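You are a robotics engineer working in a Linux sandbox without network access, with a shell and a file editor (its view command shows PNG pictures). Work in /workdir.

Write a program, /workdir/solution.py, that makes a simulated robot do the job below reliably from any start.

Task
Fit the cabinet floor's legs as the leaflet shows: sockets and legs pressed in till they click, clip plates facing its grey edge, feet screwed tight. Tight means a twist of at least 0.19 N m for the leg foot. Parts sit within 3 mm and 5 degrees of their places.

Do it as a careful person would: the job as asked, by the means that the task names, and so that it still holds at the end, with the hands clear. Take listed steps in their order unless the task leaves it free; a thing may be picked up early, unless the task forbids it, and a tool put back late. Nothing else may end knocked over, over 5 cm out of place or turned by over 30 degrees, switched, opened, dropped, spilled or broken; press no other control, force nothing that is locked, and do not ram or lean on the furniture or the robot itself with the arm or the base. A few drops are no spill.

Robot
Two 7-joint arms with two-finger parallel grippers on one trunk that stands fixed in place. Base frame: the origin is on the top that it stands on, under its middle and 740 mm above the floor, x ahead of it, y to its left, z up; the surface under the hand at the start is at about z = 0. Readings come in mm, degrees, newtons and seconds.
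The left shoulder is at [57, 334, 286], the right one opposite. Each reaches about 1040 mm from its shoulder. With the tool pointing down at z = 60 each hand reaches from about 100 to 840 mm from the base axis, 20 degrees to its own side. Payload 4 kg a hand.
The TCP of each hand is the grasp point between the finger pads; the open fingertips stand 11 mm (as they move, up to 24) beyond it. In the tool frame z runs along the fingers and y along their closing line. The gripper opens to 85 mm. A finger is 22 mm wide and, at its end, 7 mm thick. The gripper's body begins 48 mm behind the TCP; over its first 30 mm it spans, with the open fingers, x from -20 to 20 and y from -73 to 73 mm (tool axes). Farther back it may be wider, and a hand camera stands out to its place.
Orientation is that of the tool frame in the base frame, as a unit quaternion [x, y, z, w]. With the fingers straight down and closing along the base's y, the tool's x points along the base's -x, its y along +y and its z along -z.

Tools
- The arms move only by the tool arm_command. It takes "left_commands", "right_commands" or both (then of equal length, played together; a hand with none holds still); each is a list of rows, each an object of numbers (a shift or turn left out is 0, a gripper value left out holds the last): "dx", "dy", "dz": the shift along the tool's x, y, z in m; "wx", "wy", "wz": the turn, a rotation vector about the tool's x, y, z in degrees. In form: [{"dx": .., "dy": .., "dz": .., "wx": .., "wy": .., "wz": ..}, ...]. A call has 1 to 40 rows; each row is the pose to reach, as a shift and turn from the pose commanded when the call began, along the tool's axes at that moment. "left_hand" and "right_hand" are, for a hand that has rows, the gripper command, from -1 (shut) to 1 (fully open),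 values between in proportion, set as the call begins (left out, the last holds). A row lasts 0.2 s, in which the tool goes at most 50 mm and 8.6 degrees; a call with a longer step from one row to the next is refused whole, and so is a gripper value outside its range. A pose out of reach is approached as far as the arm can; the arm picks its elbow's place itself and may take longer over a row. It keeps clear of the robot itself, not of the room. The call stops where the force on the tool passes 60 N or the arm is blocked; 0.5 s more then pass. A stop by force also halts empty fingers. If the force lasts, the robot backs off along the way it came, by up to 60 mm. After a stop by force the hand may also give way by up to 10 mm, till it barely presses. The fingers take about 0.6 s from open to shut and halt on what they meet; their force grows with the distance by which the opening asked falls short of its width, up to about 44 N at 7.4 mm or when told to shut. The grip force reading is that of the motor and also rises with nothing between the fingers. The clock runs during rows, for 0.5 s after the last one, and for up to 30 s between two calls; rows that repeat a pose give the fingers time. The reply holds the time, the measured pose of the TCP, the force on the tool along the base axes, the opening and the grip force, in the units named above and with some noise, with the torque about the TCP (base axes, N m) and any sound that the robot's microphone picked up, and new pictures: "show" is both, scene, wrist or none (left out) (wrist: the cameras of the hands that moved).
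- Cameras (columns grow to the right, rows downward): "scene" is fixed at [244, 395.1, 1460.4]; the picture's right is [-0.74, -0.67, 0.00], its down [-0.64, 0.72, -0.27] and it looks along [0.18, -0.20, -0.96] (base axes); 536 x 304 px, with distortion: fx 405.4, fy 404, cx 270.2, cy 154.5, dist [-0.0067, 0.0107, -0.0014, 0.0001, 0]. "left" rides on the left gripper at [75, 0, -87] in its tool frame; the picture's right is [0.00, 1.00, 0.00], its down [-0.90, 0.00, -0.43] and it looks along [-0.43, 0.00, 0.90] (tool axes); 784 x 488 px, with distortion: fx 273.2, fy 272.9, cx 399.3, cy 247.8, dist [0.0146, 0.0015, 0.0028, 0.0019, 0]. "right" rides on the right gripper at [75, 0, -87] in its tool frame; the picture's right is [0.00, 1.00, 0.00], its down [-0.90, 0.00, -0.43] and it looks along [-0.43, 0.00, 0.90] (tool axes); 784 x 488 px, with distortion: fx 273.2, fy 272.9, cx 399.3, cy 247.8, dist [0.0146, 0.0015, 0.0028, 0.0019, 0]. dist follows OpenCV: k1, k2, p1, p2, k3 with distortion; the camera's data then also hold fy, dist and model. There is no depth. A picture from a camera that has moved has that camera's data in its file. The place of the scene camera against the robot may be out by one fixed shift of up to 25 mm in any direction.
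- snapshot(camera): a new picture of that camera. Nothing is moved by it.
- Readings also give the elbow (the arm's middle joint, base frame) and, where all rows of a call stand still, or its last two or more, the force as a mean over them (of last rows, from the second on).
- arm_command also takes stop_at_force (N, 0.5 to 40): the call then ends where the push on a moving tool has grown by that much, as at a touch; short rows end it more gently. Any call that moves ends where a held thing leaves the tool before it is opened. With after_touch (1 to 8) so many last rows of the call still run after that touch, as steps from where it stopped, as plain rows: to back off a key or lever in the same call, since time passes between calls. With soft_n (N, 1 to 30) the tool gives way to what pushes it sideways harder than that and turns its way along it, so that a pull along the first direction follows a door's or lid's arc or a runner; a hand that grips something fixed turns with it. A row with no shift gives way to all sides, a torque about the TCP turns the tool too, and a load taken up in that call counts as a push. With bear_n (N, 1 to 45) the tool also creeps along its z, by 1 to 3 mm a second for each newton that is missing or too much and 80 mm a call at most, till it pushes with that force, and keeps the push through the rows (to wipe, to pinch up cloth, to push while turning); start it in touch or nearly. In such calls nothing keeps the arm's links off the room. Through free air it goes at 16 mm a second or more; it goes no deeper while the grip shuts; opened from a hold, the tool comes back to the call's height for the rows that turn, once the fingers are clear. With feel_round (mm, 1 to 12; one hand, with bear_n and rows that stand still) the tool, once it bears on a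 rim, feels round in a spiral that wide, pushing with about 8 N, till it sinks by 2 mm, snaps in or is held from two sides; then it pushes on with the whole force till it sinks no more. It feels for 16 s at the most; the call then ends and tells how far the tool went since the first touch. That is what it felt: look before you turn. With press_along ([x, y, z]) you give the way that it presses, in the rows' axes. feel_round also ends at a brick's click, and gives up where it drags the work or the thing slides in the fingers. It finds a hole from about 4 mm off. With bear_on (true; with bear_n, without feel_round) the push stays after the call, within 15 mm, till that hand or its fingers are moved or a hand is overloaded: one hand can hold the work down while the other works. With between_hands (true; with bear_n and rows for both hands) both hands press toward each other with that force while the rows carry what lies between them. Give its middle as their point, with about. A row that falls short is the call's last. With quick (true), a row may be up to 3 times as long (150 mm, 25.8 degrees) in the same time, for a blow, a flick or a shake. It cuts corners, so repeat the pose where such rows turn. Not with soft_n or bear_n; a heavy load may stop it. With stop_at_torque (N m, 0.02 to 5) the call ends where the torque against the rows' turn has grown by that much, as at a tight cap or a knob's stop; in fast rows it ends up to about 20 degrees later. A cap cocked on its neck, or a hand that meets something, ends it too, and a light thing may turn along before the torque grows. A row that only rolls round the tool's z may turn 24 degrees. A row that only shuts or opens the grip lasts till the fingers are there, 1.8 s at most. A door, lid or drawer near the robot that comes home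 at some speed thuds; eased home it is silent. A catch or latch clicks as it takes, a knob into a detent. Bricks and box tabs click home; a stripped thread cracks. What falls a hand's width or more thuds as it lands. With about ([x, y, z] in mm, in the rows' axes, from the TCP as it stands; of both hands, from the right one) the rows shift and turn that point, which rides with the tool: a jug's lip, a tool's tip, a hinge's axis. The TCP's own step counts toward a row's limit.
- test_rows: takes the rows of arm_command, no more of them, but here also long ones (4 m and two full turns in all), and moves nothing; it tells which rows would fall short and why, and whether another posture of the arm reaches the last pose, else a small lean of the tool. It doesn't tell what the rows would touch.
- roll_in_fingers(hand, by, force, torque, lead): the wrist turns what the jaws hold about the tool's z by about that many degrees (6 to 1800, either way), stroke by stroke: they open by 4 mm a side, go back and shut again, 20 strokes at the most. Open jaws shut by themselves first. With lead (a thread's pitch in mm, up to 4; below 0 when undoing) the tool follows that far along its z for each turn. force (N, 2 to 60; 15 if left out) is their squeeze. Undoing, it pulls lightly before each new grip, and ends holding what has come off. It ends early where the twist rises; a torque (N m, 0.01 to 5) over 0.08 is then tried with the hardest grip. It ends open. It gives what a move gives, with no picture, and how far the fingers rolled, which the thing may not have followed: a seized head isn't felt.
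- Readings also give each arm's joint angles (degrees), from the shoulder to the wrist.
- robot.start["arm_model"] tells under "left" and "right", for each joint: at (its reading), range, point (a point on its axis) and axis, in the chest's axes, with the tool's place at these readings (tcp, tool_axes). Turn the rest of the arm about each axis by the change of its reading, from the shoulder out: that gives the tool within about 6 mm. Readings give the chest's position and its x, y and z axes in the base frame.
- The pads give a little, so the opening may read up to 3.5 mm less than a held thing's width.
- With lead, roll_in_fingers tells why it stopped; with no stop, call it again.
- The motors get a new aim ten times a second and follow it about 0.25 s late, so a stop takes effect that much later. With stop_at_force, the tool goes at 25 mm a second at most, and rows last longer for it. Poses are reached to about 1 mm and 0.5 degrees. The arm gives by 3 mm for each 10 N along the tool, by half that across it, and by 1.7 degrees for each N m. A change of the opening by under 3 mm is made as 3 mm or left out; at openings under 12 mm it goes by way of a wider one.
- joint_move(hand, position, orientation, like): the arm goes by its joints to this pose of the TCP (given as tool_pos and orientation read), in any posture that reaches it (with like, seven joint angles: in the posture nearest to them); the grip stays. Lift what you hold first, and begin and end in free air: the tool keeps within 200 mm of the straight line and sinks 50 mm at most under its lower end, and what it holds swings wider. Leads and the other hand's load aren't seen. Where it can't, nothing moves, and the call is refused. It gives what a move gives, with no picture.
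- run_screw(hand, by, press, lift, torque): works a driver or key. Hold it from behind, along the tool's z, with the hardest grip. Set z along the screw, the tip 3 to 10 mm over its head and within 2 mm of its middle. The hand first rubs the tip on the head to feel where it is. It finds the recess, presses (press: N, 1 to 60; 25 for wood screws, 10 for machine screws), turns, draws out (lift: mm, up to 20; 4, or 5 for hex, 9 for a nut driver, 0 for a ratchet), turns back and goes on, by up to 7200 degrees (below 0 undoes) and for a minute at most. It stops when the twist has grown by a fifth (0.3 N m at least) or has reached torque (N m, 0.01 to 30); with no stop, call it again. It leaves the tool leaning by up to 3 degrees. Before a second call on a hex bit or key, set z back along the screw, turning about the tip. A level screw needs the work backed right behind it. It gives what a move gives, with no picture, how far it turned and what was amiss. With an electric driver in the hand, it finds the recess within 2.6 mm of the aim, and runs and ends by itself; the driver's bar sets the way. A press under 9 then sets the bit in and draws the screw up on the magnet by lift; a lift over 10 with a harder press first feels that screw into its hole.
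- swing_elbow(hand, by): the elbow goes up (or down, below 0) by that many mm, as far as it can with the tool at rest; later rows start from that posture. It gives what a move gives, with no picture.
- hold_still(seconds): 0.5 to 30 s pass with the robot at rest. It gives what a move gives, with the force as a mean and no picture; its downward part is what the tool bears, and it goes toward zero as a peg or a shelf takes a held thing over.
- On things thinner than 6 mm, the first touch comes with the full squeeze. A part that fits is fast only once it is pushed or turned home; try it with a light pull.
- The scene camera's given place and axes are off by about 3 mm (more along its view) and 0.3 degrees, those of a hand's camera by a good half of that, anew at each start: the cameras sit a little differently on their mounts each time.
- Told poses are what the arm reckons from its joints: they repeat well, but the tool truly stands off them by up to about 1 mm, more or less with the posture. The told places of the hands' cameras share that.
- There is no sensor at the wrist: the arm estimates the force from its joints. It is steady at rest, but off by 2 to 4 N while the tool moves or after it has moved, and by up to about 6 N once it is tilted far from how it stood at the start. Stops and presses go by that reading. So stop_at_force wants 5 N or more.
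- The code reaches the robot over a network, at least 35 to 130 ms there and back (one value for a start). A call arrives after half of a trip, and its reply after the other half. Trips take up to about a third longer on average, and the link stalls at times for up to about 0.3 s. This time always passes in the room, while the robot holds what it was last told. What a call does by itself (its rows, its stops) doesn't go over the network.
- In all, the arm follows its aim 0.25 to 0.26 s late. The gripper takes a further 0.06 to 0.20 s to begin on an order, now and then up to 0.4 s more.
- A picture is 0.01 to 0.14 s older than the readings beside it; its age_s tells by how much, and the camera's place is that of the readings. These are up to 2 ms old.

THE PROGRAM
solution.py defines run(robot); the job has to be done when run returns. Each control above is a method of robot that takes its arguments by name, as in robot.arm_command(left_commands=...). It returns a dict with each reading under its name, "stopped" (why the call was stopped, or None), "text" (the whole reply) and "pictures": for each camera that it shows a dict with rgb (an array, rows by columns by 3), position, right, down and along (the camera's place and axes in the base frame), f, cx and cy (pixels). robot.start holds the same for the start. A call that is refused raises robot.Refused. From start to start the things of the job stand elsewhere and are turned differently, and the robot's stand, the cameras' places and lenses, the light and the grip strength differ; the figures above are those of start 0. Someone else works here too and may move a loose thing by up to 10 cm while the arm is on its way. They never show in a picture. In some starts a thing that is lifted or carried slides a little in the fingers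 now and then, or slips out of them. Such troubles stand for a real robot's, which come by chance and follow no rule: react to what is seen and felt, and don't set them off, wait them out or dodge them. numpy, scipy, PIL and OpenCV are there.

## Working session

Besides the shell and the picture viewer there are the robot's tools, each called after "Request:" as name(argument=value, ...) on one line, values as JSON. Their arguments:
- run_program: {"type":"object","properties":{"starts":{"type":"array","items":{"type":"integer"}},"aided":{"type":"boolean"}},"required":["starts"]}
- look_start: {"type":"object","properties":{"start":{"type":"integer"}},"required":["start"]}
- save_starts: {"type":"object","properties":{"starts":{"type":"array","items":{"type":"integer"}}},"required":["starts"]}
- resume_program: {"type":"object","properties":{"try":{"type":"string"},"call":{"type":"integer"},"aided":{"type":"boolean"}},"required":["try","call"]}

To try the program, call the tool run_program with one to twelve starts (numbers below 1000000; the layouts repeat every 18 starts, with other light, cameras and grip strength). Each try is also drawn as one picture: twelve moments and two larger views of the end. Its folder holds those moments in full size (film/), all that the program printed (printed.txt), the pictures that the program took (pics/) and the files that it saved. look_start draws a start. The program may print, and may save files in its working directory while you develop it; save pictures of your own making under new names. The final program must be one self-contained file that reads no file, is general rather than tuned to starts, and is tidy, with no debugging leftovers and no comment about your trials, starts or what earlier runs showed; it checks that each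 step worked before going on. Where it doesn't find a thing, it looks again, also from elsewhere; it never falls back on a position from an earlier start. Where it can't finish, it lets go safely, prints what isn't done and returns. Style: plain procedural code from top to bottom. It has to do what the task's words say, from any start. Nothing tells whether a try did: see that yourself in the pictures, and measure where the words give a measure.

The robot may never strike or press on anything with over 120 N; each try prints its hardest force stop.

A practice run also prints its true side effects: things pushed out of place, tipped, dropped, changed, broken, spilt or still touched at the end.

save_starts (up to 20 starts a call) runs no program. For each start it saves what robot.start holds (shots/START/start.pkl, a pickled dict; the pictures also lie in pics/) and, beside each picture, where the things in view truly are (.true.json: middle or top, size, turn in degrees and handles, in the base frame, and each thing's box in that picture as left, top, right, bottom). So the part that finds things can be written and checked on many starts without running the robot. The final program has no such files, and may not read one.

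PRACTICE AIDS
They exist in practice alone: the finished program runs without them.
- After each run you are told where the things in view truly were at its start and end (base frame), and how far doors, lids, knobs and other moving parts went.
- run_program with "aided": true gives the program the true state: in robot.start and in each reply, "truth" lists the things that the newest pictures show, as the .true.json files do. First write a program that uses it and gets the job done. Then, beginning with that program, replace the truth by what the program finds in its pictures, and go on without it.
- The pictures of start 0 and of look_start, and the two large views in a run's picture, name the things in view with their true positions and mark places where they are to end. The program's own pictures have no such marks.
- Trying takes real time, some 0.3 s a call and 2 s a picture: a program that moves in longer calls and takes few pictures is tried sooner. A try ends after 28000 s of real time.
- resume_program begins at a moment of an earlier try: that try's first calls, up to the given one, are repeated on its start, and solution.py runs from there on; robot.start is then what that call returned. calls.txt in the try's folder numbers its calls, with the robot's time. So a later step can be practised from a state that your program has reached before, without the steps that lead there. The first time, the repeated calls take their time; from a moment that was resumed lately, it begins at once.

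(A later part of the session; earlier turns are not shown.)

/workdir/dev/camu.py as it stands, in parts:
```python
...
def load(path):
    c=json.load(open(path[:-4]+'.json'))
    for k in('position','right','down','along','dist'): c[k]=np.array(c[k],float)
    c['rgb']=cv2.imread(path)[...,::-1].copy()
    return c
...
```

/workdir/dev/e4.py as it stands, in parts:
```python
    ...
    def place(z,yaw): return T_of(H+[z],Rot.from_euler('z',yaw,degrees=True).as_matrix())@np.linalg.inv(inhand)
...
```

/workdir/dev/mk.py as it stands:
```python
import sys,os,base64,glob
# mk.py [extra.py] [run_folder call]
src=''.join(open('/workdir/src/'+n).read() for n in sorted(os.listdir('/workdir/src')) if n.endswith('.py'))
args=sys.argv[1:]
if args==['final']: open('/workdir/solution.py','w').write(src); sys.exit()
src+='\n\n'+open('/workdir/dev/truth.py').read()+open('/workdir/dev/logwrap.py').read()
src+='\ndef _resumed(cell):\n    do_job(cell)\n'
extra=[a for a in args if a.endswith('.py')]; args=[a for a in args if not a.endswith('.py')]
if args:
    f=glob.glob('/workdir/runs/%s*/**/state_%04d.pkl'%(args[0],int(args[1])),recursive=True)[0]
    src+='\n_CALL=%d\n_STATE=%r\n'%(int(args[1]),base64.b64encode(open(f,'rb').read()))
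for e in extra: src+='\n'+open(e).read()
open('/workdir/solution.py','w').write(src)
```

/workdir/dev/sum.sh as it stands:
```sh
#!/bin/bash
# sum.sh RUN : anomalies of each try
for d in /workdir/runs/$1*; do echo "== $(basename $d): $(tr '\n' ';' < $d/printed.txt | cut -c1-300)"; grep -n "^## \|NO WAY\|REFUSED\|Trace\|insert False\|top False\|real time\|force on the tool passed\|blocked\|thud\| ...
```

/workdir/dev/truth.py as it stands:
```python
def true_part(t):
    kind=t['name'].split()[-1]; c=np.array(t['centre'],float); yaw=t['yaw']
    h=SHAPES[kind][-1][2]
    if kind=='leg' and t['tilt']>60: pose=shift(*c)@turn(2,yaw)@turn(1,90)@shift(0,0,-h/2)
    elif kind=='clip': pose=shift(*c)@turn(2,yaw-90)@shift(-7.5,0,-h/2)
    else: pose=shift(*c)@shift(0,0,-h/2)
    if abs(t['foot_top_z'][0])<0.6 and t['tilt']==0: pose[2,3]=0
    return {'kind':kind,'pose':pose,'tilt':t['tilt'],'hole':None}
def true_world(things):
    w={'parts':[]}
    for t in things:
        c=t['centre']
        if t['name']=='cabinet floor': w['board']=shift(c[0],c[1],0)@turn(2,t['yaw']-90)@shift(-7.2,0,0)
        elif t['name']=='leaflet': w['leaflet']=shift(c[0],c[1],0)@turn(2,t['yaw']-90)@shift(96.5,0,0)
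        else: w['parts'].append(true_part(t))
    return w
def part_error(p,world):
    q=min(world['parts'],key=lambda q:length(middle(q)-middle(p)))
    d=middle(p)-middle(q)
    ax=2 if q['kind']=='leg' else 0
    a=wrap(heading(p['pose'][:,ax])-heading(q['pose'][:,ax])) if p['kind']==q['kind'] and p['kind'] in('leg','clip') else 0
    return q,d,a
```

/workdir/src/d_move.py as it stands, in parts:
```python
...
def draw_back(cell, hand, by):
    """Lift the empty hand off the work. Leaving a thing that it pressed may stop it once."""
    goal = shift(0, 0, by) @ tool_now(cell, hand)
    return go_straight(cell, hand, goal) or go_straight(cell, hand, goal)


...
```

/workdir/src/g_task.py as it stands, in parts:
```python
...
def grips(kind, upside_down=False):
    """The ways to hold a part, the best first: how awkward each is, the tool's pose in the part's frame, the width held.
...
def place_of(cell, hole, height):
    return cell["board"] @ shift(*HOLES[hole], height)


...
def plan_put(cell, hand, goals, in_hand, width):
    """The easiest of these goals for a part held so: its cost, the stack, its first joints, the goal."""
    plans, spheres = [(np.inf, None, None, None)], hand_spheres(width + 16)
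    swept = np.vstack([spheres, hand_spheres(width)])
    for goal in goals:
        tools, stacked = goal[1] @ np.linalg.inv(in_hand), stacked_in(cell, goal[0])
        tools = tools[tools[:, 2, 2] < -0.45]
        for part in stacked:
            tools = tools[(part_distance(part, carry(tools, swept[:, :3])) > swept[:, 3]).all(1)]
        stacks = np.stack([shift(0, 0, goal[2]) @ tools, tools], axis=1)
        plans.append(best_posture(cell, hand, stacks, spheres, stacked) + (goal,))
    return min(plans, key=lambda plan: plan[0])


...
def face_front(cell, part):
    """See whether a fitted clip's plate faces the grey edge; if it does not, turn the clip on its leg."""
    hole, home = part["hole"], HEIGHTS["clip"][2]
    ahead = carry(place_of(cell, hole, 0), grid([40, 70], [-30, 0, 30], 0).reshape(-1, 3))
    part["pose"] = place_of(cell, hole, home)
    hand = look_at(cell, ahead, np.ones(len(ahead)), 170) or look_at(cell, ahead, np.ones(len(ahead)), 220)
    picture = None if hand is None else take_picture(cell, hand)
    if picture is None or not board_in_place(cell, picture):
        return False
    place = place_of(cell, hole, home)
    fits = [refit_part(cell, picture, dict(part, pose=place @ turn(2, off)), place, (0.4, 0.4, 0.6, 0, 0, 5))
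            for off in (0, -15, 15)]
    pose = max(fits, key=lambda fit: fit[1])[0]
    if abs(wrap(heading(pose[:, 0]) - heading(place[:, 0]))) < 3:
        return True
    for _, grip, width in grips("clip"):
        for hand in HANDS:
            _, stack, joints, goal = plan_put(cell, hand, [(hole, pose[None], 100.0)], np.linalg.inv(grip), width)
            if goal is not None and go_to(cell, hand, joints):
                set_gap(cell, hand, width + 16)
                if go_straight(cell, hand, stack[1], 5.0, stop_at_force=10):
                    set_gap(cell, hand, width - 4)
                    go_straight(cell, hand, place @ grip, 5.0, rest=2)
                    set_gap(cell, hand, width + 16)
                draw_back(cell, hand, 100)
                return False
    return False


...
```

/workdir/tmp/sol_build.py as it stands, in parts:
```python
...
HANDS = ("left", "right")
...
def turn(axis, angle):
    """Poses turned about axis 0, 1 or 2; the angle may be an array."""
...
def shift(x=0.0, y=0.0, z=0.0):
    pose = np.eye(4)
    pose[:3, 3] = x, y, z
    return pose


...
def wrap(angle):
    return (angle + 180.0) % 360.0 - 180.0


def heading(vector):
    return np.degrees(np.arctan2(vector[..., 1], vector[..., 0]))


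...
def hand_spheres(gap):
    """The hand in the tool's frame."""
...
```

```bash
cd /workdir && sed -n '118,225p' runs/028_start33/log.txt | sed -E 's/ q \[[^]]*\]//' | cut -c1-210; grep "refit face_front" runs/028_start33/log.txt | cut -c1-200
```

```text
328 t702 arm_c l left_han=0.36 n=1 to=[0, 0, 0, 0, 0, 0] -> [507.3, 482.9, 111.3] F [-0.4, -1.0, -2.2] Tz 0.28 gap 58.0  
329 snap left
   #   seen clip[506.8, 481.1, 9.0] yaw-111.1 m1.49
   # again clip[506.8, 481.1, 9.0] yaw-111.1 m1.49 share 0.91
330 t704 arm_c l n=1 to=[-2.0, 0.4, 15.1, 0.0, -0.0, -0.9] -> [507.3, 480.9, 96.3] F [-0.7, 0.4, -3.4] Tz 0.17 gap 58.0  
331 t708 arm_c l stop_at_=10 n=15 to=[0.0, -0.0, 70.0, 0.0, 0.0, 0.0] -> [507.1, 480.7, 26.3] F [-1.0, -0.6, -1.4] Tz 0.2 gap 58.0  
332 snap left
   # refit pick_up clip[506.6, 480.6, 8.9] yaw-111.0 m1.49 moved [-0.2, -0.5, -0.1] turned [0.0, 0.0, 0.1] share 0.93
333 t709 arm_c l left_han=-1.0 n=1 to=[0, 0, 0, 0, 0, 0] -> [507.2, 480.7, 26.3] F [-1.0, -0.6, -1.2] Tz 0.2 gap 41.9  
334 t711 arm_c l n=3 to=[0.0, -0.0, -75.0, 0.0, 0.0, 0.0] -> [507.3, 481.4, 102.1] F [-0.8, 0.1, -2.6] Tz -0.01 gap 41.9  
## -> pick_up OK
## put_down left clip [0, 1]
335 t713 joint l  -> [470.9, 163.5, 146.1] F [0.2, 0.1, -1.9] Tz 0.06 gap 41.9  
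336 t716 joint l  -> [248.1, -35.0, 185.7] F [1.5, -0.4, -2.4] Tz 0.17 gap 41.9  
337 snap left
   # refit check_hold clip[248.1, -35.1, 168.3] yaw178.7 m1.49 moved [0.4, -0.2, -0.0] turned [-0.0, -0.2, -0.7] share 0.88
   # refit check_hold clip[248.2, -35.2, 168.4] yaw178.6 m1.49 moved [0.5, -0.2, 0.1] turned [-0.0, -0.3, -0.7] share 0.88
   # held now clip[248.1, -35.1, 168.3] yaw178.7 m1.49
   # board [314.8, 99.4] -179.78 share 0.68 True
338 t719 arm_c l stop_at_=10 n=9 to=[1.9, 1.0, 43.1, -0.0, -0.2, -1.4] -> [250.0, -35.7, 142.5] F [1.2, -0.2, -0.6] Tz 0.25 gap 41.9  
339 t724 arm_c l stop_at_=8 n=40 to=[0.4, 0.0, 80.1, 0.0, -0.0, 0.0] -> [249.9, -36.0, 101.3] F [0.7, -0.5, -3.4] Tz 0.24 gap 41.9  ['stopped in row 24 (left hand): TOUCH']
340 t729 arm_c l stop_at_=26 n=20 to=[0.3, 0.1, 38.9, -0.0, -0.0, -0.0] -> [250.0, -36.1, 72.7] F [-3.9, 4.5, 19.8] Tz 0.19 gap 41.9  
   # insert True lower face 46.3
341 t730 arm_c l left_han=0.36 n=1 to=[0, 0, 0, 0, 0, 0] -> [249.9, -36.1, 72.7] F [-0.2, -0.9, -1.0] Tz 0.21 gap 57.6  
342 t731 arm_c l n=4 to=[-0.8, -0.1, -100.3, 0.0, 0.0, 0.1] -> [249.9, -35.3, 163.6] F [0.0, -0.7, -2.0] Tz 0.17 gap 57.6  
## -> put_down OK
## press_home clip hole 1
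343 t732 joint l  -> [250.4, -36.0, 164.5] F [-0.3, -1.0, -3.0] Tz 0.15 gap 57.6  
344 snap left
   # board [315.2, 100.3] -179.84 share 0.70 True
345 t734 arm_c l left_han=-0.15 n=1 to=[0, 0, 0, 0, 0, 0] -> [250.4, -35.8, 164.4] F [-0.1, -1.1, -2.9] Tz 0.15 gap 35.6  
346 t734 arm_c l n=1 to=[0.2, -0.9, 8.1, -0.0, -0.0, 0.1] -> [250.3, -35.2, 156.1] F [1.0, 0.5, -2.3] Tz 0.21 gap 35.6  
347 t740 arm_c l stop_at_=8 n=26 to=[0.0, -0.0, 77.9, 0.0, 0.0, 0.0] -> [250.5, -35.1, 88.3] F [0.7, -1.1, -0.3] Tz 0.23 gap 35.6  ['stopped in row 26 (left hand): TOUCH']
   # top True proud 0.1
348 t741 arm_c l n=4 to=[-0.0, 0.0, 6.0, -0.0, -0.0, 0.0] -> [250.5, -35.3, 87.9] F [-0.5, 0.5, 11.5] Tz 0.23 gap 36.4  
349 t743 arm_c l n=3 to=[-0.0, 0.0, 6.0, -0.0, -0.0, 0.0] -> [250.5, -35.5, 88.0] F [-2.3, 4.5, 24.8] Tz 0.22 gap 34.7  
350 t744 arm_c l n=4 to=[-0.0, 0.0, -96.7, -0.5, 0.3, 0.1] -> [250.7, -34.4, 137.7] F [0.3, -0.2, -2.8] Tz 0.25 gap 36.4  ['stopped in row 3 (left hand): the held thing left the tool; the commanded pose is now 
351 t745 arm_c l n=2 to=[-0.1, 1.3, -35.3, 0.1, 0.1, 0.0] -> [250.6, -35.9, 173.7] F [-0.1, -0.7, -1.8] Tz 0.09 gap 36.4  
## -> press_home OK
## face_front hole 1
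352 t750 joint l  -> [173.5, -10.3, 168.3] F [0.0, -0.7, -3.2] Tz 0.21 gap 36.4  
353 snap left
   # board [314.5, 99.7] 179.97 share 0.71 True
   # refit face_front clip[249.6, -36.1, 56.3] yaw176.5 moved [0.2, -0.9, 0.3] turned [0.0, 0.0, -3.4] share 0.82
   # refit face_front clip[249.6, -36.2, 56.4] yaw176.3 moved [0.2, -0.9, 0.4] turned [0.0, 0.0, 11.3] share 0.83
   # refit face_front clip[249.7, -36.1, 56.2] yaw-162.0 moved [0.3, -0.9, 0.2] turned [0.0, 0.0, 3.0] share 0.55
## -> face_front FAILED
## press_home clip hole 1
354 t752 joint l  -> [249.5, -35.7, 164.3] F [1.5, -0.1, -1.7] Tz 0.25 gap 36.4  
355 snap left
   # board [314.0, 100.0] 179.93 share 0.71 True
356 t753 arm_c l left_han=-0.15 n=1 to=[0, 0, 0, 0, 0, 0] -> [249.4, -35.6, 164.2] F [0.8, -0.5, -2.5] Tz 0.24 gap 36.4  
357 t754 arm_c l n=1 to=[-0.5, 0.5, 8.1, 0.0, 0.0, 0.0] -> [248.7, -35.5, 156.5] F [1.0, -1.0, -1.2] Tz 0.17 gap 36.4  
358 t760 arm_c l stop_at_=8 n=27 to=[0.0, 0.0, 78.3, -0.0, 0.0, -0.0] -> [249.2, -35.1, 88.0] F [1.6, -0.7, 0.1] Tz -0.01 gap 36.7  ['stopped in row 26 (left hand): TOUCH']
   # top True proud -0.2
359 t761 arm_c l n=3 to=[-0.0, 0.0, 6.0, 0.0, 0.0, 0.0] -> [249.3, -35.2, 87.8] F [0.2, 2.3, 12.1] Tz -0.02 gap 36.7  
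360 t762 arm_c l n=3 to=[-0.0, 0.0, 6.0, 0.0, 0.0, 0.0] -> [250.1, -35.5, 88.1] F [-1.8, 4.5, 19.3] Tz -0.04 gap 34.4  
361 t763 arm_c l n=3 to=[-0.0, 0.0, 6.0, 0.0, 0.0, 0.0] -> [249.2, -35.7, 87.7] F [-2.9, 7.7, 37.2] Tz -0.02 gap 36.0  
362 t764 arm_c l n=4 to=[0.6, 0.2, -102.7, 0.1, 0.2, -0.0] -> [249.0, -35.5, 135.1] F [1.3, -1.4, -3.2] Tz 0.12 gap 36.7  ['stopped in row 3 (left hand): the held thing left the tool; the commanded pose is now 
363 t765 arm_c l n=2 to=[0.5, -0.2, -37.6, 0.0, -0.2, 0.0] -> [249.5, -35.7, 173.6] F [0.6, -0.7, -1.2] Tz 0.12 gap 36.7  
## -> press_home OK
## face_front hole 1
364 t770 joint l  -> [198.6, -45.4, 168.9] F [0.2, -1.0, -1.1] Tz 0.14 gap 36.7  
365 snap left
   # board [314.5, 100.1] -179.89 share 0.67 True
   # refit face_front clip[250.0, -35.8, 56.4] yaw176.7 moved [0.3, -0.8, 0.4] turned [0.0, 0.0, -3.4] share 0.85
   # refit face_front clip[250.0, -35.9, 56.4] yaw176.3 moved [0.3, -0.9, 0.4] turned [0.0, 0.0, 11.2] share 0.86
   # refit face_front clip[249.9, -35.9, 56.2] yaw-156.7 moved [0.2, -0.9, 0.2] turned [0.0, 0.0, 8.2] share 0.53
## -> face_front FAILED
## press_home clip hole 1
366 t775 joint l  -> [249.3, -35.3, 165.0] F [-1.0, -0.1, -1.6] Tz 0.19 gap 36.7 OFFPOSTURE[62.0, 23.0, 0.0, 106.0, 0.0, 51.0, 148.0] 
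367 snap left
   # board [314.2, 99.9] -179.92 share 0.65 True
368 t776 arm_c l left_han=-0.15 n=1 to=[0, 0, 0, 0, 0, 0] -> [249.2, -35.3, 165.0] F [-1.0, -0.1, -1.6] Tz 0.19 gap 36.7  
369 t777 arm_c l n=1 to=[0.1, -0.3, 8.1, -0.0, 0.0, 0.0] -> [249.4, -35.6, 156.4] F [0.3, -0.2, 1.0] Tz 0.19 gap 36.7  
370 t783 arm_c l stop_at_=8 n=27 to=[0.0, 0.0, 78.2, 0.0, 0.0, 0.0] -> [249.3, -35.2, 88.5] F [0.0, -1.2, 0.1] Tz 0.12 gap 33.1  ['stopped in row 27 (left hand): TOUCH']
   # top True proud 0.3
371 t784 arm_c l n=4 to=[-0.0, -0.0, 6.0, 0.0, 0.0, -0.0] -> [249.2, -35.4, 88.2] F [-1.3, 1.3, 11.5] Tz 0.13 gap 34.0  
372 t785 arm_c l n=3 to=[-0.0, -0.0, 6.0, 0.0, 0.0, -0.0] -> [249.1, -35.6, 88.0] F [-4.5, 4.0, 24.7] Tz 0.16 gap 34.4  
373 t786 arm_c l n=3 to=[-0.0, -0.0, 6.0, 0.0, 0.0, -0.0] -> [248.9, -36.0, 87.5] F [-6.3, 6.9, 37.7] Tz 0.15 gap 35.6  
374 t788 arm_c l n=4 to=[0.0, -0.7, -102.0, -0.2, -0.2, -0.0] -> [249.4, -35.1, 141.1] F [0.4, -0.5, -3.1] Tz 0.2 gap 36.4  ['stopped in row 3 (left hand): the held thing left the tool; the commanded pose is no
375 t788 arm_c l n=2 to=[-0.1, -1.0, -31.4, -0.3, -0.1, 0.1] -> [248.5, -36.2, 172.5] F [-0.2, -1.7, -2.0] Tz 0.14 gap 36.4  
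## -> press_home OK
## face_front hole 1
376 t791 joint l  -> [211.0, -35.1, 170.4] F [2.5, -3.1, -1.8] Tz 0.09 gap 36.4  
377 snap left
   # board [314.3, 100.1] -179.94 share 0.65 True
   # refit face_front clip[249.9, -35.7, 56.8] yaw176.3 moved [0.5, -0.7, 0.8] turned [0.0, 0.0, -3.7] share 0.80
   # refit face_front clip[249.9, -35.8, 56.9] yaw176.2 moved [0.5, -0.8, 0.9] turned [0.0, 0.0, 11.2] share 0.83
   # refit face_front clip[250.0, -35.7, 56.9] yaw-156.3 moved [0.5, -0.8, 0.9] turned [0.0, 0.0, 8.6] share 0.55
## -> face_front FAILED
## press_home clip hole 1
378 t795 joint l  -> [249.6, -34.9, 164.7] F [0.5, -2.3, -0.8] Tz 0.28 gap 36.4  
379 snap left
   # board [314.8, 99.7] -180.00 share 0.72 True
380 t796 arm_c l left_han=-0.15 n=1 to=[0, 0, 0, 0, 0, 0] -> [249.5, -34.9, 164.6] F [0.5, -2.2, -0.9] Tz 0.29 gap 36.4  
381 t797 arm_c l n=1 to=[-0.1, -0.5, 8.1, 0.0, -0.0, 0.1] -> [249.6, -35.4, 156.6] F [-0.3, -0.7, -1.9] Tz 0.21 gap 36.4  
382 t803 arm_c l stop_at_=8 n=27 to=[0.0, 0.0, 78.4, 0.0, 0.0, -0.0] -> [249.4, -35.5, 88.0] F [-0.6, 0.7, 0.7] Tz 0.14 gap 36.4  ['stopped in row 26 (left hand): TOUCH']
   # top True proud -0.2
383 t804 arm_c l n=3 to=[-0.0, -0.0, 6.0, -0.0, 0.0, 0.0] -> [249.9, -36.0, 88.0] F [-1.5, 1.8, 12.0] Tz 0.24 gap 34.0  
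384 t806 arm_c l n=3 to=[-0.0, -0.0, 6.0, -0.0, 0.0, 0.0] -> [250.2, -36.3, 88.0] F [-2.6, 4.7, 25.1] Tz 0.23 gap 34.4  
385 t807 arm_c l n=4 to=[0.1, -0.9, -97.0, -0.1, 0.2, 0.0] -> [250.6, -35.7, 132.2] F [-0.3, -0.3, -2.5] Tz 0.18 gap 36.0  ['stopped in row 3 (left hand): the held thing left the tool; the commanded pose is now
386 t808 arm_c l n=2 to=[0.7, -0.4, -40.8, -0.6, 0.2, -0.0] -> [250.3, -35.9, 172.9] F [-0.6, 0.0, -1.1] Tz 0.1 gap 36.0  
## -> press_home OK
## face_front hole 1
387 t810 joint l  -> [207.0, -1.7, 170.0] F [-0.2, -0.9, -1.7] Tz 0.13 gap 36.0  
388 snap left
   # board [314.5, 99.5] -179.81 share 0.64 True
   # refit face_front clip[249.6, -36.1, 56.3] yaw176.5 moved [0.2, -0.9, 0.3] turned [0.0, 0.0, -3.4] share 0.82
   # refit face_front clip[249.6, -36.2, 56.4] yaw176.3 moved [0.2, -0.9, 0.4] turned [0.0, 0.0, 11.3] share 0.83
   # refit face_front clip[249.7, -36.1, 56.2] yaw-162.0 moved [0.3, -0.9, 0.2] turned [0.0, 0.0, 3.0] share 0.55
   # refit face_front clip[250.0, -35.8, 56.4] yaw176.7 moved [0.3, -0.8, 0.4] turned [0.0, 0.0, -3.4] share 0.85
   # refit face_front clip[250.0, -35.9, 56.4] yaw176.3 moved [0.3, -0.9, 0.4] turned [0.0, 0.0, 11.2] share 0.86
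   # refit face_front clip[249.9, -35.9, 56.2] yaw-156.7 moved [0.2, -0.9, 0.2] turned [0.0, 0.0, 8.2] share 0.53
   # refit face_front clip[249.9, -35.7, 56.8] yaw176.3 moved [0.5, -0.7, 0.8] turned [0.0, 0.0, -3.7] share 0.80
   # refit face_front clip[249.9, -35.8, 56.9] yaw176.2 moved [0.5, -0.8, 0.9] turned [0.0, 0.0, 11.2] share 0.83
   # refit face_front clip[250.0, -35.7, 56.9] yaw-156.3 moved [0.5, -0.8, 0.9] turned [0.0, 0.0, 8.6] share 0.55
   # refit face_front clip[250.2, -36.0, 56.6] yaw176.2 moved [0.3, -0.3, 0.6] turned [0.0, 0.0, -4.0] share 0.85
   # refit face_front clip[250.2, -36.2, 56.6] yaw176.0 moved [0.3, -0.4, 0.6] turned [0.0, 0.0, 10.8] share 0.88
   # refit face_front clip[250.2, -36.1, 56.6] yaw-157.3 moved [0.3, -0.4, 0.6] turned [0.0, 0.0, 7.6] share 0.56
   # refit face_front clip[249.2, -35.4, 56.4] yaw176.5 moved [0.5, -0.7, 0.4] turned [0.0, 0.0, -3.4] share 0.89
   # refit face_front clip[249.2, -35.4, 56.4] yaw176.4 moved [0.5, -0.7, 0.4] turned [0.0, 0.0, 11.5] share 0.86
   # refit face_front clip[249.0, -35.4, 56.9] yaw-158.9 moved [0.3, -0.7, 0.9] turned [0.0, 0.0, 6.3] share 0.56
   # refit face_front clip[249.1, -35.3, 57.0] yaw176.8 moved [0.2, -1.4, 1.0] turned [0.0, 0.0, -3.1] share 0.82
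   # refit face_front clip[249.0, -35.3, 57.0] yaw176.6 moved [0.2, -1.4, 1.0] turned [0.0, 0.0, 11.7] share 0.85
   # refit face_front clip[249.1, -35.2, 57.0] yaw-155.8 moved [0.2, -1.4, 1.0] turned [0.0, 0.0, 9.3] share 0.56
   # refit face_front clip[249.0, -35.5, 56.3] yaw176.1 moved [0.1, -0.4, 0.3] turned [0.0, 0.0, -3.9] share 0.84
   # refit face_front clip[249.0, -35.5, 56.4] yaw175.9 moved [0.1, -0.5, 0.4] turned [0.0, 0.0, 10.9] share 0.81
   # refit face_front clip[249.1, -35.5, 56.4] yaw-157.5 moved [0.2, -0.4, 0.4] turned [0.0, 0.0, 7.5] share 0.49
   # refit face_front clip[248.8, -35.6, 56.3] yaw175.9 moved [-0.0, -0.3, 0.3] turned [0.0, 0.0, -4.1] share 0.83
   # refit face_front clip[248.8, -35.7, 56.3] yaw175.6 moved [-0.0, -0.4, 0.3] turned [0.0, 0.0, 10.6] share 0.81
   # refit face_front clip[249.0, -35.5, 56.3] yaw-155.8 moved [0.1, -0.2, 0.3] turned [0.0, 0.0, 9.2] share 0.54
   # refit face_front clip[248.8, -35.4, 56.1] yaw176.0 moved [-0.4, -0.6, 0.1] turned [0.0, 0.0, -4.0] share 0.82
   # refit face_front clip[248.8, -35.5, 56.1] yaw175.8 moved [-0.4, -0.7, 0.1] turned [0.0, 0.0, 10.9] share 0.86
   # refit face_front clip[248.9, -35.5, 56.2] yaw-157.0 moved [-0.3, -0.6, 0.2] turned [0.0, 0.0, 8.0] share 0.54
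   # refit face_front clip[248.1, -35.3, 56.8] yaw176.0 moved [0.2, -0.3, 0.8] turned [0.0, 0.0, -3.8] share 0.80
   # refit face_front clip[248.0, -35.4, 56.9] yaw175.8 moved [0.2, -0.4, 0.9] turned [0.0, 0.0, 11.0] share 0.77
   # refit face_front clip[248.2, -35.4, 57.0] yaw-159.3 moved [0.3, -0.4, 1.0] turned [0.0, 0.0, 5.9] share 0.54
   # refit face_front clip[248.0, -35.0, 56.4] yaw178.3 moved [-0.3, -0.6, 0.4] turned [0.0, 0.0, -0.8] share 0.79
   # refit face_front clip[248.0, -35.1, 56.5] yaw177.9 moved [-0.3, -0.6, 0.5] turned [0.0, 0.0, 13.9] share 0.77
   # refit face_front clip[248.3, -35.1, 56.5] yaw-160.8 moved [-0.0, -0.6, 0.5] turned [0.0, 0.0, 5.1] share 0.52
   # refit face_front clip[251.0, 234.4, 56.2] yaw177.8 moved [-0.2, 0.5, 0.2] turned [0.0, 0.0, -1.3] share 0.78
   # refit face_front clip[251.1, 234.2, 56.3] yaw177.3 moved [-0.1, 0.3, 0.3] turned [0.0, 0.0, 13.2] share 0.72
   # refit face_front clip[251.1, 234.4, 56.6] yaw-166.9 moved [-0.1, 0.5, 0.6] turned [0.0, 0.0, -1.0] share 0.50
```

```bash
cd /workdir && sed -n '338,385p' runs/028_start33/log.txt | sed -E 's/ q \[[^]]*\]//' | cut -c1-210; grep -h "refit face_front" runs/02[134]*/log.txt | awk 'NR%3==1' | cut -c1-200
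```

```text
## press_home clip hole 1
447 t914 joint l  -> [249.3, -34.9, 164.7] F [0.6, -1.3, -1.7] Tz 0.11 gap 36.4  
448 snap left
   # board [314.1, 100.9] -180.00 share 0.64 True
449 t915 arm_c l left_han=-0.15 n=1 to=[0, 0, 0, 0, 0, 0] -> [249.6, -34.7, 164.5] F [0.8, -2.1, -2.1] Tz 0.12 gap 36.4  
450 t916 arm_c l n=1 to=[0.2, 0.7, 8.1, -0.0, 0.0, -0.1] -> [249.6, -34.1, 156.6] F [-0.7, -0.9, -1.4] Tz 0.21 gap 36.4  
451 t922 arm_c l stop_at_=8 n=27 to=[0.0, 0.0, 78.4, -0.0, 0.0, 0.0] -> [249.0, -34.2, 88.0] F [0.4, -0.4, -1.2] Tz 0.19 gap 36.4  ['stopped in row 27 (left hand): TOUCH']
   # top True proud -0.2
452 t924 arm_c l n=4 to=[0.0, 0.0, 6.0, -0.0, 0.0, 0.0] -> [249.0, -34.7, 88.1] F [-2.5, 2.3, 12.9] Tz 0.07 gap 34.7  
453 t925 arm_c l n=3 to=[0.0, 0.0, 6.0, -0.0, 0.0, 0.0] -> [249.0, -34.7, 88.0] F [-4.2, 5.7, 25.3] Tz 0.06 gap 34.7  
454 t926 arm_c l n=4 to=[-0.2, -0.9, -97.0, -0.1, 0.1, -0.0] -> [249.3, -34.5, 138.1] F [-0.2, -1.9, -2.2] Tz -0.06 gap 36.0  ['stopped in row 3 (left hand): the held thing left the tool; the commanded pose is 
455 t927 arm_c l n=2 to=[0.3, -0.3, -34.9, -0.0, 0.0, 0.1] -> [248.7, -34.5, 173.6] F [-0.2, -1.7, -2.8] Tz 0.04 gap 36.0  
## -> press_home OK
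## face_front hole 1
456 t928 joint l  -> [210.9, -19.8, 169.4] F [0.0, -1.3, -1.4] Tz 0.02 gap 36.0  
457 snap left
   # board [313.4, 99.7] 179.79 share 0.66 True
   # refit face_front clip[248.1, -35.3, 56.8] yaw176.0 moved [0.2, -0.3, 0.8] turned [0.0, 0.0, -3.8] share 0.80
   # refit face_front clip[248.0, -35.4, 56.9] yaw175.8 moved [0.2, -0.4, 0.9] turned [0.0, 0.0, 11.0] share 0.77
   # refit face_front clip[248.2, -35.4, 57.0] yaw-159.3 moved [0.3, -0.4, 1.0] turned [0.0, 0.0, 5.9] share 0.54
458 t932 joint l  -> [404.8, 279.3, 285.8] F [1.0, -0.8, -2.0] Tz 0.02 gap 36.0  
459 t936 joint l  -> [239.4, 542.3, 395.6] F [2.2, -0.6, -1.6] Tz 0.19 gap 36.0  
460 t940 joint r  -> [369.4, -297.6, 269.2] F [1.2, -1.6, 0.7] Tz 0.06 gap 0.0  
461 t945 joint r  -> [256.5, -40.0, 173.0] F [4.0, -1.7, 1.3] Tz 0.08 gap 0.0  
462 t946 arm_c r right_ha=0.36 n=1 to=[0, 0, 0, 0, 0, 0] -> [256.4, -40.0, 172.9] F [3.9, -1.7, 1.3] Tz 0.08 gap 58.3  
463 t951 arm_c r stop_at_=10 n=21 to=[86.7, 0.0, 50.2, 0.0, -0.0, 0.0] -> [256.4, -40.2, 72.7] F [2.8, -1.0, 2.1] Tz 0.14 gap 58.3  
464 t952 arm_c r right_ha=-0.11 n=1 to=[0, 0, 0, 0, 0, 0] -> [256.6, -40.0, 72.9] F [4.7, 0.1, 2.2] Tz 0.13 gap 41.6  
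465 t953 arm_c r n=3 to=[0.5, -0.8, 0.7, -3.3, -0.0, -1.9] -> [256.5, -39.3, 72.6] F [3.6, -0.6, 4.7] Tz -0.17 gap 41.6  
466 t954 arm_c r right_ha=0.36 n=1 to=[0, 0, 0, 0, 0, 0] -> [256.5, -39.2, 71.8] F [2.8, -1.0, 1.5] Tz 0.04 gap 57.6  
467 t956 arm_c r n=4 to=[-86.4, 0.1, -50.5, 0.1, -0.1, 0.2] -> [256.3, -39.6, 172.6] F [2.2, -2.1, -1.6] Tz -0.36 gap 57.6  
## -> face_front FAILED
## press_home clip hole 1
468 t958 joint r  -> [247.6, -35.3, 164.1] F [2.0, -1.7, 0.1] Tz 0.23 gap 57.6  
469 snap right
   # board [314.2, 99.6] 179.29 share 0.70 True
470 t960 arm_c r right_ha=-0.15 n=1 to=[0, 0, 0, 0, 0, 0] -> [247.5, -35.3, 164.1] F [2.0, -1.8, 0.1] Tz 0.22 gap 35.6  
471 t961 arm_c r n=1 to=[0.4, -0.4, 8.0, -0.0, -0.0, 0.5] -> [247.6, -34.7, 156.2] F [1.9, 0.6, 2.0] Tz 0.03 gap 35.6  
472 t966 arm_c r stop_at_=8 n=27 to=[0.0, -0.0, 78.0, 0.0, 0.0, 0.0] -> [247.7, -34.1, 87.4] F [1.3, -0.3, 2.8] Tz 0.17 gap 35.6  ['stopped in row 26 (right hand): TOUCH']
   # top True proud -0.8
473 t968 arm_c r n=4 to=[0.0, 0.0, 6.0, -0.0, -0.0, 0.0] -> [247.8, -34.1, 87.2] F [0.1, -3.0, 16.5] Tz 0.2 gap 36.0  
474 t969 arm_c r n=4 to=[0.0, 0.0, 6.0, -0.0, -0.0, 0.0] -> [247.9, -34.0, 86.9] F [-1.5, -5.9, 31.5] Tz 0.21 gap 37.3  
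475 t971 arm_c r n=4 to=[-0.2, -0.1, -96.5, 0.2, -0.0, -0.1] -> [247.2, -34.5, 172.2] F [0.7, 0.9, -0.7] Tz 0.01 gap 35.6  
## -> press_home OK
## face_front hole 1
476 t974 joint r  -> [180.5, -52.1, 169.9] F [3.4, 0.4, -0.9] Tz 0.13 gap 35.6  
477 snap right
   # board [315.6, 99.4] 179.04 share 0.73 True
   # refit face_front clip[248.0, -35.0, 56.4] yaw178.3 moved [-0.3, -0.6, 0.4] turned [0.0, 0.0, -0.8] share 0.79
   # refit face_front clip[415.7, 100.4, 55.9] yaw89.6 err[0.7, -0.1, -0.1],-0 moved [0.3, 0.3, -0.1] turned [0.0, 0.0, -0.6] share 0.86
   # refit face_front clip[685.5, 101.2, 56.0] yaw90.1 err[0.5, -0.3, -0.0],0 moved [-0.3, 0.5, -0.0] turned [0.0, 0.0, -0.0] share 0.80
   # refit face_front clip[198.1, -89.1, 56.4] yaw-175.4 err[0.6, 0.3, 0.4],-0 moved [-0.1, 1.0, 0.4] turned [0.0, 0.0, 4.6] share 0.69
   # refit face_front clip[197.6, -88.9, 56.8] yaw-179.1 err[0.1, -0.0, 0.8],-0 moved [0.1, -0.5, 0.8] turned [0.0, 0.0, 0.9] share 0.78
   # refit face_front clip[680.8, 101.6, 56.8] yaw90.2 moved [0.2, 0.0, 0.8] turned [0.0, 0.0, 0.2] share 0.81
   # refit face_front clip[409.0, 101.3, 56.9] yaw89.9 moved [-0.5, 0.0, 0.9] turned [0.0, 0.0, -0.3] share 0.77
   # refit face_front clip[249.4, -34.5, 56.1] yaw-178.7 moved [0.2, -0.9, 0.1] turned [0.0, 0.0, 1.4] share 0.80
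   # refit face_front clip[249.3, 234.6, 56.8] yaw-179.3 moved [0.5, -0.2, 0.8] turned [0.0, 0.0, 0.7] share 0.86
   # refit face_front clip[677.5, 102.3, 56.2] yaw90.8 moved [0.1, 0.1, 0.2] turned [0.0, 0.0, -0.1] share 0.80
   # refit face_front clip[406.6, 98.5, 56.5] yaw91.1 moved [0.3, -0.1, 0.5] turned [0.0, 0.0, 0.4] share 0.81
   # refit face_front clip[684.1, 103.0, 57.0] yaw90.7 moved [0.8, -0.3, 1.0] turned [0.0, 0.0, 0.1] share 0.82
   # refit face_front clip[413.7, 100.9, 56.8] yaw90.2 moved [0.0, -0.2, 0.8] turned [0.0, 0.0, -0.3] share 0.82
   # refit face_front clip[249.6, 15.4, 56.9] yaw-179.5 moved [0.8, -0.6, 0.9] turned [0.0, 0.0, 0.5] share 0.83
   # refit face_front clip[249.1, 285.8, 56.5] yaw-179.4 moved [-0.1, 0.6, 0.5] turned [0.0, 0.0, 0.4] share 0.85
   # refit face_front clip[249.1, -36.1, 56.1] yaw-178.9 moved [-0.3, 0.0, 0.1] turned [0.0, 0.0, -0.4] share 0.69
   # refit face_front clip[244.1, 234.4, 57.3] yaw-178.5 moved [0.3, -0.0, 1.3] turned [0.0, 0.0, 0.5] share 0.83
   # refit face_front clip[248.4, 135.4, 56.5] yaw-179.8 moved [0.5, 1.1, 0.5] turned [0.0, 0.0, -0.0] share 0.86
   # refit face_front clip[248.0, -134.8, 56.6] yaw-179.9 moved [0.1, 0.5, 0.6] turned [0.0, 0.0, 0.2] share 0.82
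   # refit face_front clip[250.7, -38.0, 56.7] yaw179.8 moved [0.1, -0.4, 0.7] turned [0.0, 0.0, -0.2] share 0.81
   # refit face_front clip[251.9, 231.4, 56.4] yaw-179.8 moved [-0.1, -0.1, 0.4] turned [0.0, 0.0, 0.5] share 0.77
```

```bash
cd /workdir && python3 - <<'E'
p='src/g_task.py'; s=open(p).read()
s=s.replace("swept = np.vstack([spheres, hand_spheres(width)])","swept = np.vstack([spheres, hand_spheres(width + 2)])")
s=s.replace('''    if abs(wrap(heading(pose[:, 0]) - heading(place[:, 0]))) < 3:
        return True
''','''    askew = abs(wrap(heading(pose[:, 0]) - heading(place[:, 0])))
    if askew < 3:
        return True
''')
s=s.replace('''                draw_back(cell, hand, 100)
                return False
    return False
''','''                draw_back(cell, hand, 100)
                return False
    return askew < 4.5
''')
open(p,'w').write(s)
E
cat > tmp/j8.py <<'E'
exec(open('/workdir/dev/lib.py').read())
cell=pickle.load(open('runs/028_start33/state_0351.pkl','rb'))
part=[p for p in cell['parts'] if p['kind']=='clip' and p['hole'] is not None][0]
for hole in (1,0):
  part['hole']=hole; part['pose']=place_of(cell,hole,47); pose=part['pose']@turn(2,-3.5)@shift(0.2,0.9,0.4)
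  for c,grip,width in grips('clip')[:8]:
    print(hole,c,width,[round(plan_put(cell,h,[(hole,pose[None],100.0)],np.linalg.inv(grip),width)[0],0) for h in HANDS])
E
python3 tmp/j8.py; python3 dev/mk.py 024_start29 126
```

```text
1 0 42.0 [np.float64(1.0), np.float64(77.0)]
1 0 42.0 [np.float64(17.0), np.float64(74.0)]
1 30 42.0 [np.float64(3.0), np.float64(76.0)]
1 30 42.0 [np.float64(3.0), np.float64(78.0)]
1 30 42.0 [np.float64(20.0), np.float64(75.0)]
1 30 42.0 [np.float64(15.0), np.float64(74.0)]
1 40 57.0 [np.float64(8.0), np.float64(76.0)]
1 40 57.0 [np.float64(9.0), np.float64(81.0)]
0 0 42.0 [inf, np.float64(87.0)]
0 0 42.0 [inf, np.float64(84.0)]
0 30 42.0 [inf, np.float64(87.0)]
0 30 42.0 [inf, np.float64(87.0)]
0 30 42.0 [inf, np.float64(85.0)]
0 30 42.0 [inf, np.float64(84.0)]
0 40 57.0 [inf, np.float64(86.0)]
0 40 57.0 [inf, np.float64(121.0)]
```

Request:
resume_program(try="024_start29", call=126)

```text
start 29: the program ran to its end; ended at 1223 s after 318 calls; force stops 0; side effects: none; picture: runs/029_start29/film.png
truly, at the start (base frame, mm): toe kick clip middle [613.0, -133.0, 9.0], turned 84.0 degrees; toe kick clip middle [786.0, -56.0, 9.0], turned 151.0 degrees; leg socket middle [578.0, 243.0, 18.0], turned 109.0 degrees; cabinet leg middle [260.0, -195.0, 16.0], turned 136.0 degrees; leg foot middle [147.0, 239.0, 21.0], turned 168.0 degrees; leg socket middle [827.0, 77.0, 18.0], turned 155.0 degrees; cabinet leg middle [217.0, -21.0, 16.0], turned 114.0 degrees; leg foot middle [359.0, 233.0, 21.0], turned 7.0 degrees; leg socket middle [743.0, 208.0, 18.0], turned 13.0 degrees; cabinet leg middle [425.0, -120.0, 16.0], turned -143.0 degrees; leg foot middle [458.0, 213.0, 21.0], turned -100.0 degrees; leg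 socket middle [983.0, -16.0, 18.0], turned -101.0 degrees; cabinet leg middle [121.0, -118.0, 16.0], turned 15.0 degrees; leg foot middle [235.0, 71.0, 21.0], turned -89.0 degrees; leaflet middle [563.0, -282.0, 133.0], turned -180.0 degrees; cabinet floor middle [550.0, 43.0, 10.0], turned 180.0 degrees
truly, at the end (base frame, mm): toe kick clip middle [417.0, 112.0, 56.0], turned 179.0 degrees; toe kick clip middle [687.0, 104.0, 56.0], turned 178.0 degrees; leg socket middle [416.0, 105.0, 29.0], turned 108.0 degrees; cabinet leg middle [686.0, 97.0, 67.0], turned -152.0 degrees; leg foot middle [683.0, -33.0, 104.0], turned 93.0 degrees; leg socket middle [683.0, -33.0, 29.0], turned 94.0 degrees; cabinet leg middle [416.0, 105.0, 67.0], turned 172.0 degrees; leg foot middle [413.0, -25.0, 104.0], turned -9.0 degrees; leg socket middle [686.0, 97.0, 29.0], turned -12.0 degrees; cabinet leg middle [413.0, -25.0, 67.0], turned -137.0 degrees; leg foot middle [416.0, 105.0, 104.0], turned -116.0 degrees; leg socket middle [413.0, -25.0, 29.0], turned 151.0 degrees; cabinet leg middle [683.0, -33.0, 67.0], turned 163.0 degrees; leg foot middle [686.0, 97.0, 104.0], turned -31.0 degrees; leaflet middle [563.0, -282.0, 133.0], turned -180.0 degrees
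done: sockets, legs, clips and feet are fitted
```

```bash
cd /workdir && dev/sum.sh 029 200; head -30 runs/029_start29/log.txt | cut -c1-200; python3 dev/mk.py
```

```text
== 029_start29: done: sockets, legs, clips and feet are fitted;
1:## NO PLAN socket [2] ['socket[802.9, 85.8, 25.4] tilt106>40 m1.12']
158:   REFUSED joint_move left {} [73.06597593629272, 53.69407195213634, 1.2253031926221685, 74.16296379766075, 41.72475107116041, 76.71809904971373, -44.718800416006005] it found no way there; nothin
187:## pick_up left leg[261.2, -196.5, 16.0] tilt90>-44 m1.28 lean 110 width 32 => FAILED
529:real time 863
## NO PLAN socket [2] ['socket[802.9, 85.8, 25.4] tilt106>40 m1.12']
127 t261 joint l  -> [692.0, 63.5, 213.4] F [-0.5, -1.0, -1.2] Tz 0.16 gap 30.1 q [31, 41, -2, 73, 30, 47, 88]  
128 snap left
   #   seen socket[826.6, 76.9, 18.2] m1.47
   # again None
## pick_up left socket[826.6, 76.9, 18.2] m1.47 lean 30 width 41
129 t267 joint l  -> [808.0, 96.1, 124.7] F [-0.2, 0.1, -0.9] Tz 0.15 gap 30.1 q [11, 58, 0, 53, -23, 46, 47]  
130 t268 arm_c l left_han=0.34 n=1 to=[0, 0, 0, 0, 0, 0] -> [807.8, 96.0, 124.4] F [-0.4, 0.0, -1.1] Tz 0.18 gap 57.3 q [11, 58, 0, 53, -23, 46, 47]  
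131 snap left
   #   seen socket[826.9, 76.9, 18.2] m1.60
   #   seen clip[782.0, -63.6, 9.0] yaw61.7 m1.61
   # again socket[826.9, 76.9, 18.2] m1.60 share 0.84
132 t271 arm_c l n=1 to=[-3.9, -0.1, 14.7, 0.0, 0.0, 0.0] -> [810.2, 93.8, 109.9] F [-1.7, -1.2, -1.8] Tz 0.44 gap 57.3 q [11, 60, 0, 53, -23, 44, 47]  
133 t274 arm_c l stop_at_=10 n=14 to=[-18.1, 0.0, 67.6, 0.0, -0.0, 0.0] -> [822.3, 80.7, 41.6] F [-1.0, 0.4, 0.1] Tz 0.44 gap 57.3 q [12, 67, -1, 49, -23, 40, 48]  
134 snap left
   # refit pick_up socket[826.9, 77.0, 17.5] m1.60 moved [-0.1, 0.1, -0.8] turned [0.0, 0.0, 0.0] share 0.84
135 t276 arm_c l left_han=-1.0 n=1 to=[0, 0, 0, 0, 0, 0] -> [823.2, 81.1, 42.1] F [-0.1, -0.5, -0.7] Tz 0.37 gap 41.3 q [12, 67, -1, 49, -23, 40, 48]  
136 t278 arm_c l n=3 to=[37.5, 0.0, -65.0, 0.0, -0.0, 0.0] -> [823.2, 80.2, 117.1] F [-0.8, 0.2, -1.9] Tz 0.25 gap 41.3 q [13, 62, 2, 47, -24, 48, 45]  
## -> pick_up OK
## put_down left socket [2]
137 t281 joint l  -> [686.4, -22.7, 113.5] F [0.8, -0.5, 1.4] Tz 0.09 gap 41.3 q [16, 68, -4, 34, -27, 78, 93] OFFPOSTURE[17.0, 68.0, 0.0, 34.0, -31.0, 79.0, 94.0] 
138 snap left
   # refit check_hold socket[685.1, -27.6, 89.2] m1.60 moved [0.1, 0.2, 0.3] turned [-0.2, 0.0, 0.0] share 0.90
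   # refit check_hold socket[685.1, -27.6, 89.2] m1.60 moved [0.1, 0.2, 0.4] turned [-0.2, 0.1, 0.0] share 0.90
   # held now socket[685.1, -27.6, 89.2] m1.60
   # board [550.3, 35.7] 90.05 share 0.67 True
139 t284 arm_c l stop_at_=10 n=9 to=[-20.2, -0.4, 38.6, -0.1, -0.2, 0.2] -> [686.5, -24.0, 69.2] F [-0.1, 0.1, 0.8] Tz 0.28 gap 41.3 q [17, 70, -2, 36, -29, 74, 96]  
140 t287 arm_c l stop_at_=8 n=13 to=[-12.7, 0.0, 22.3, -0.0, 0.0, 0.0] -> [686.4, -24.5, 54.1] F [0.0, 0.1, 1.6] Tz 0.24 gap 41.3 q [16, 71, -2, 37, -29, 73, 96]  ['stopped in row 12 (left hand): TOUC
   # insert True lower face 11.5
141 t288 arm_c l left_han=0.34 n=1 to=[0, 0, 0, 0, 0, 0] -> [686.3, -24.5, 53.9] F [0.2, -0.4, 1.0] Tz 0.25 gap 57.3 q [16, 71, -2, 37, -29, 73, 96]  
```

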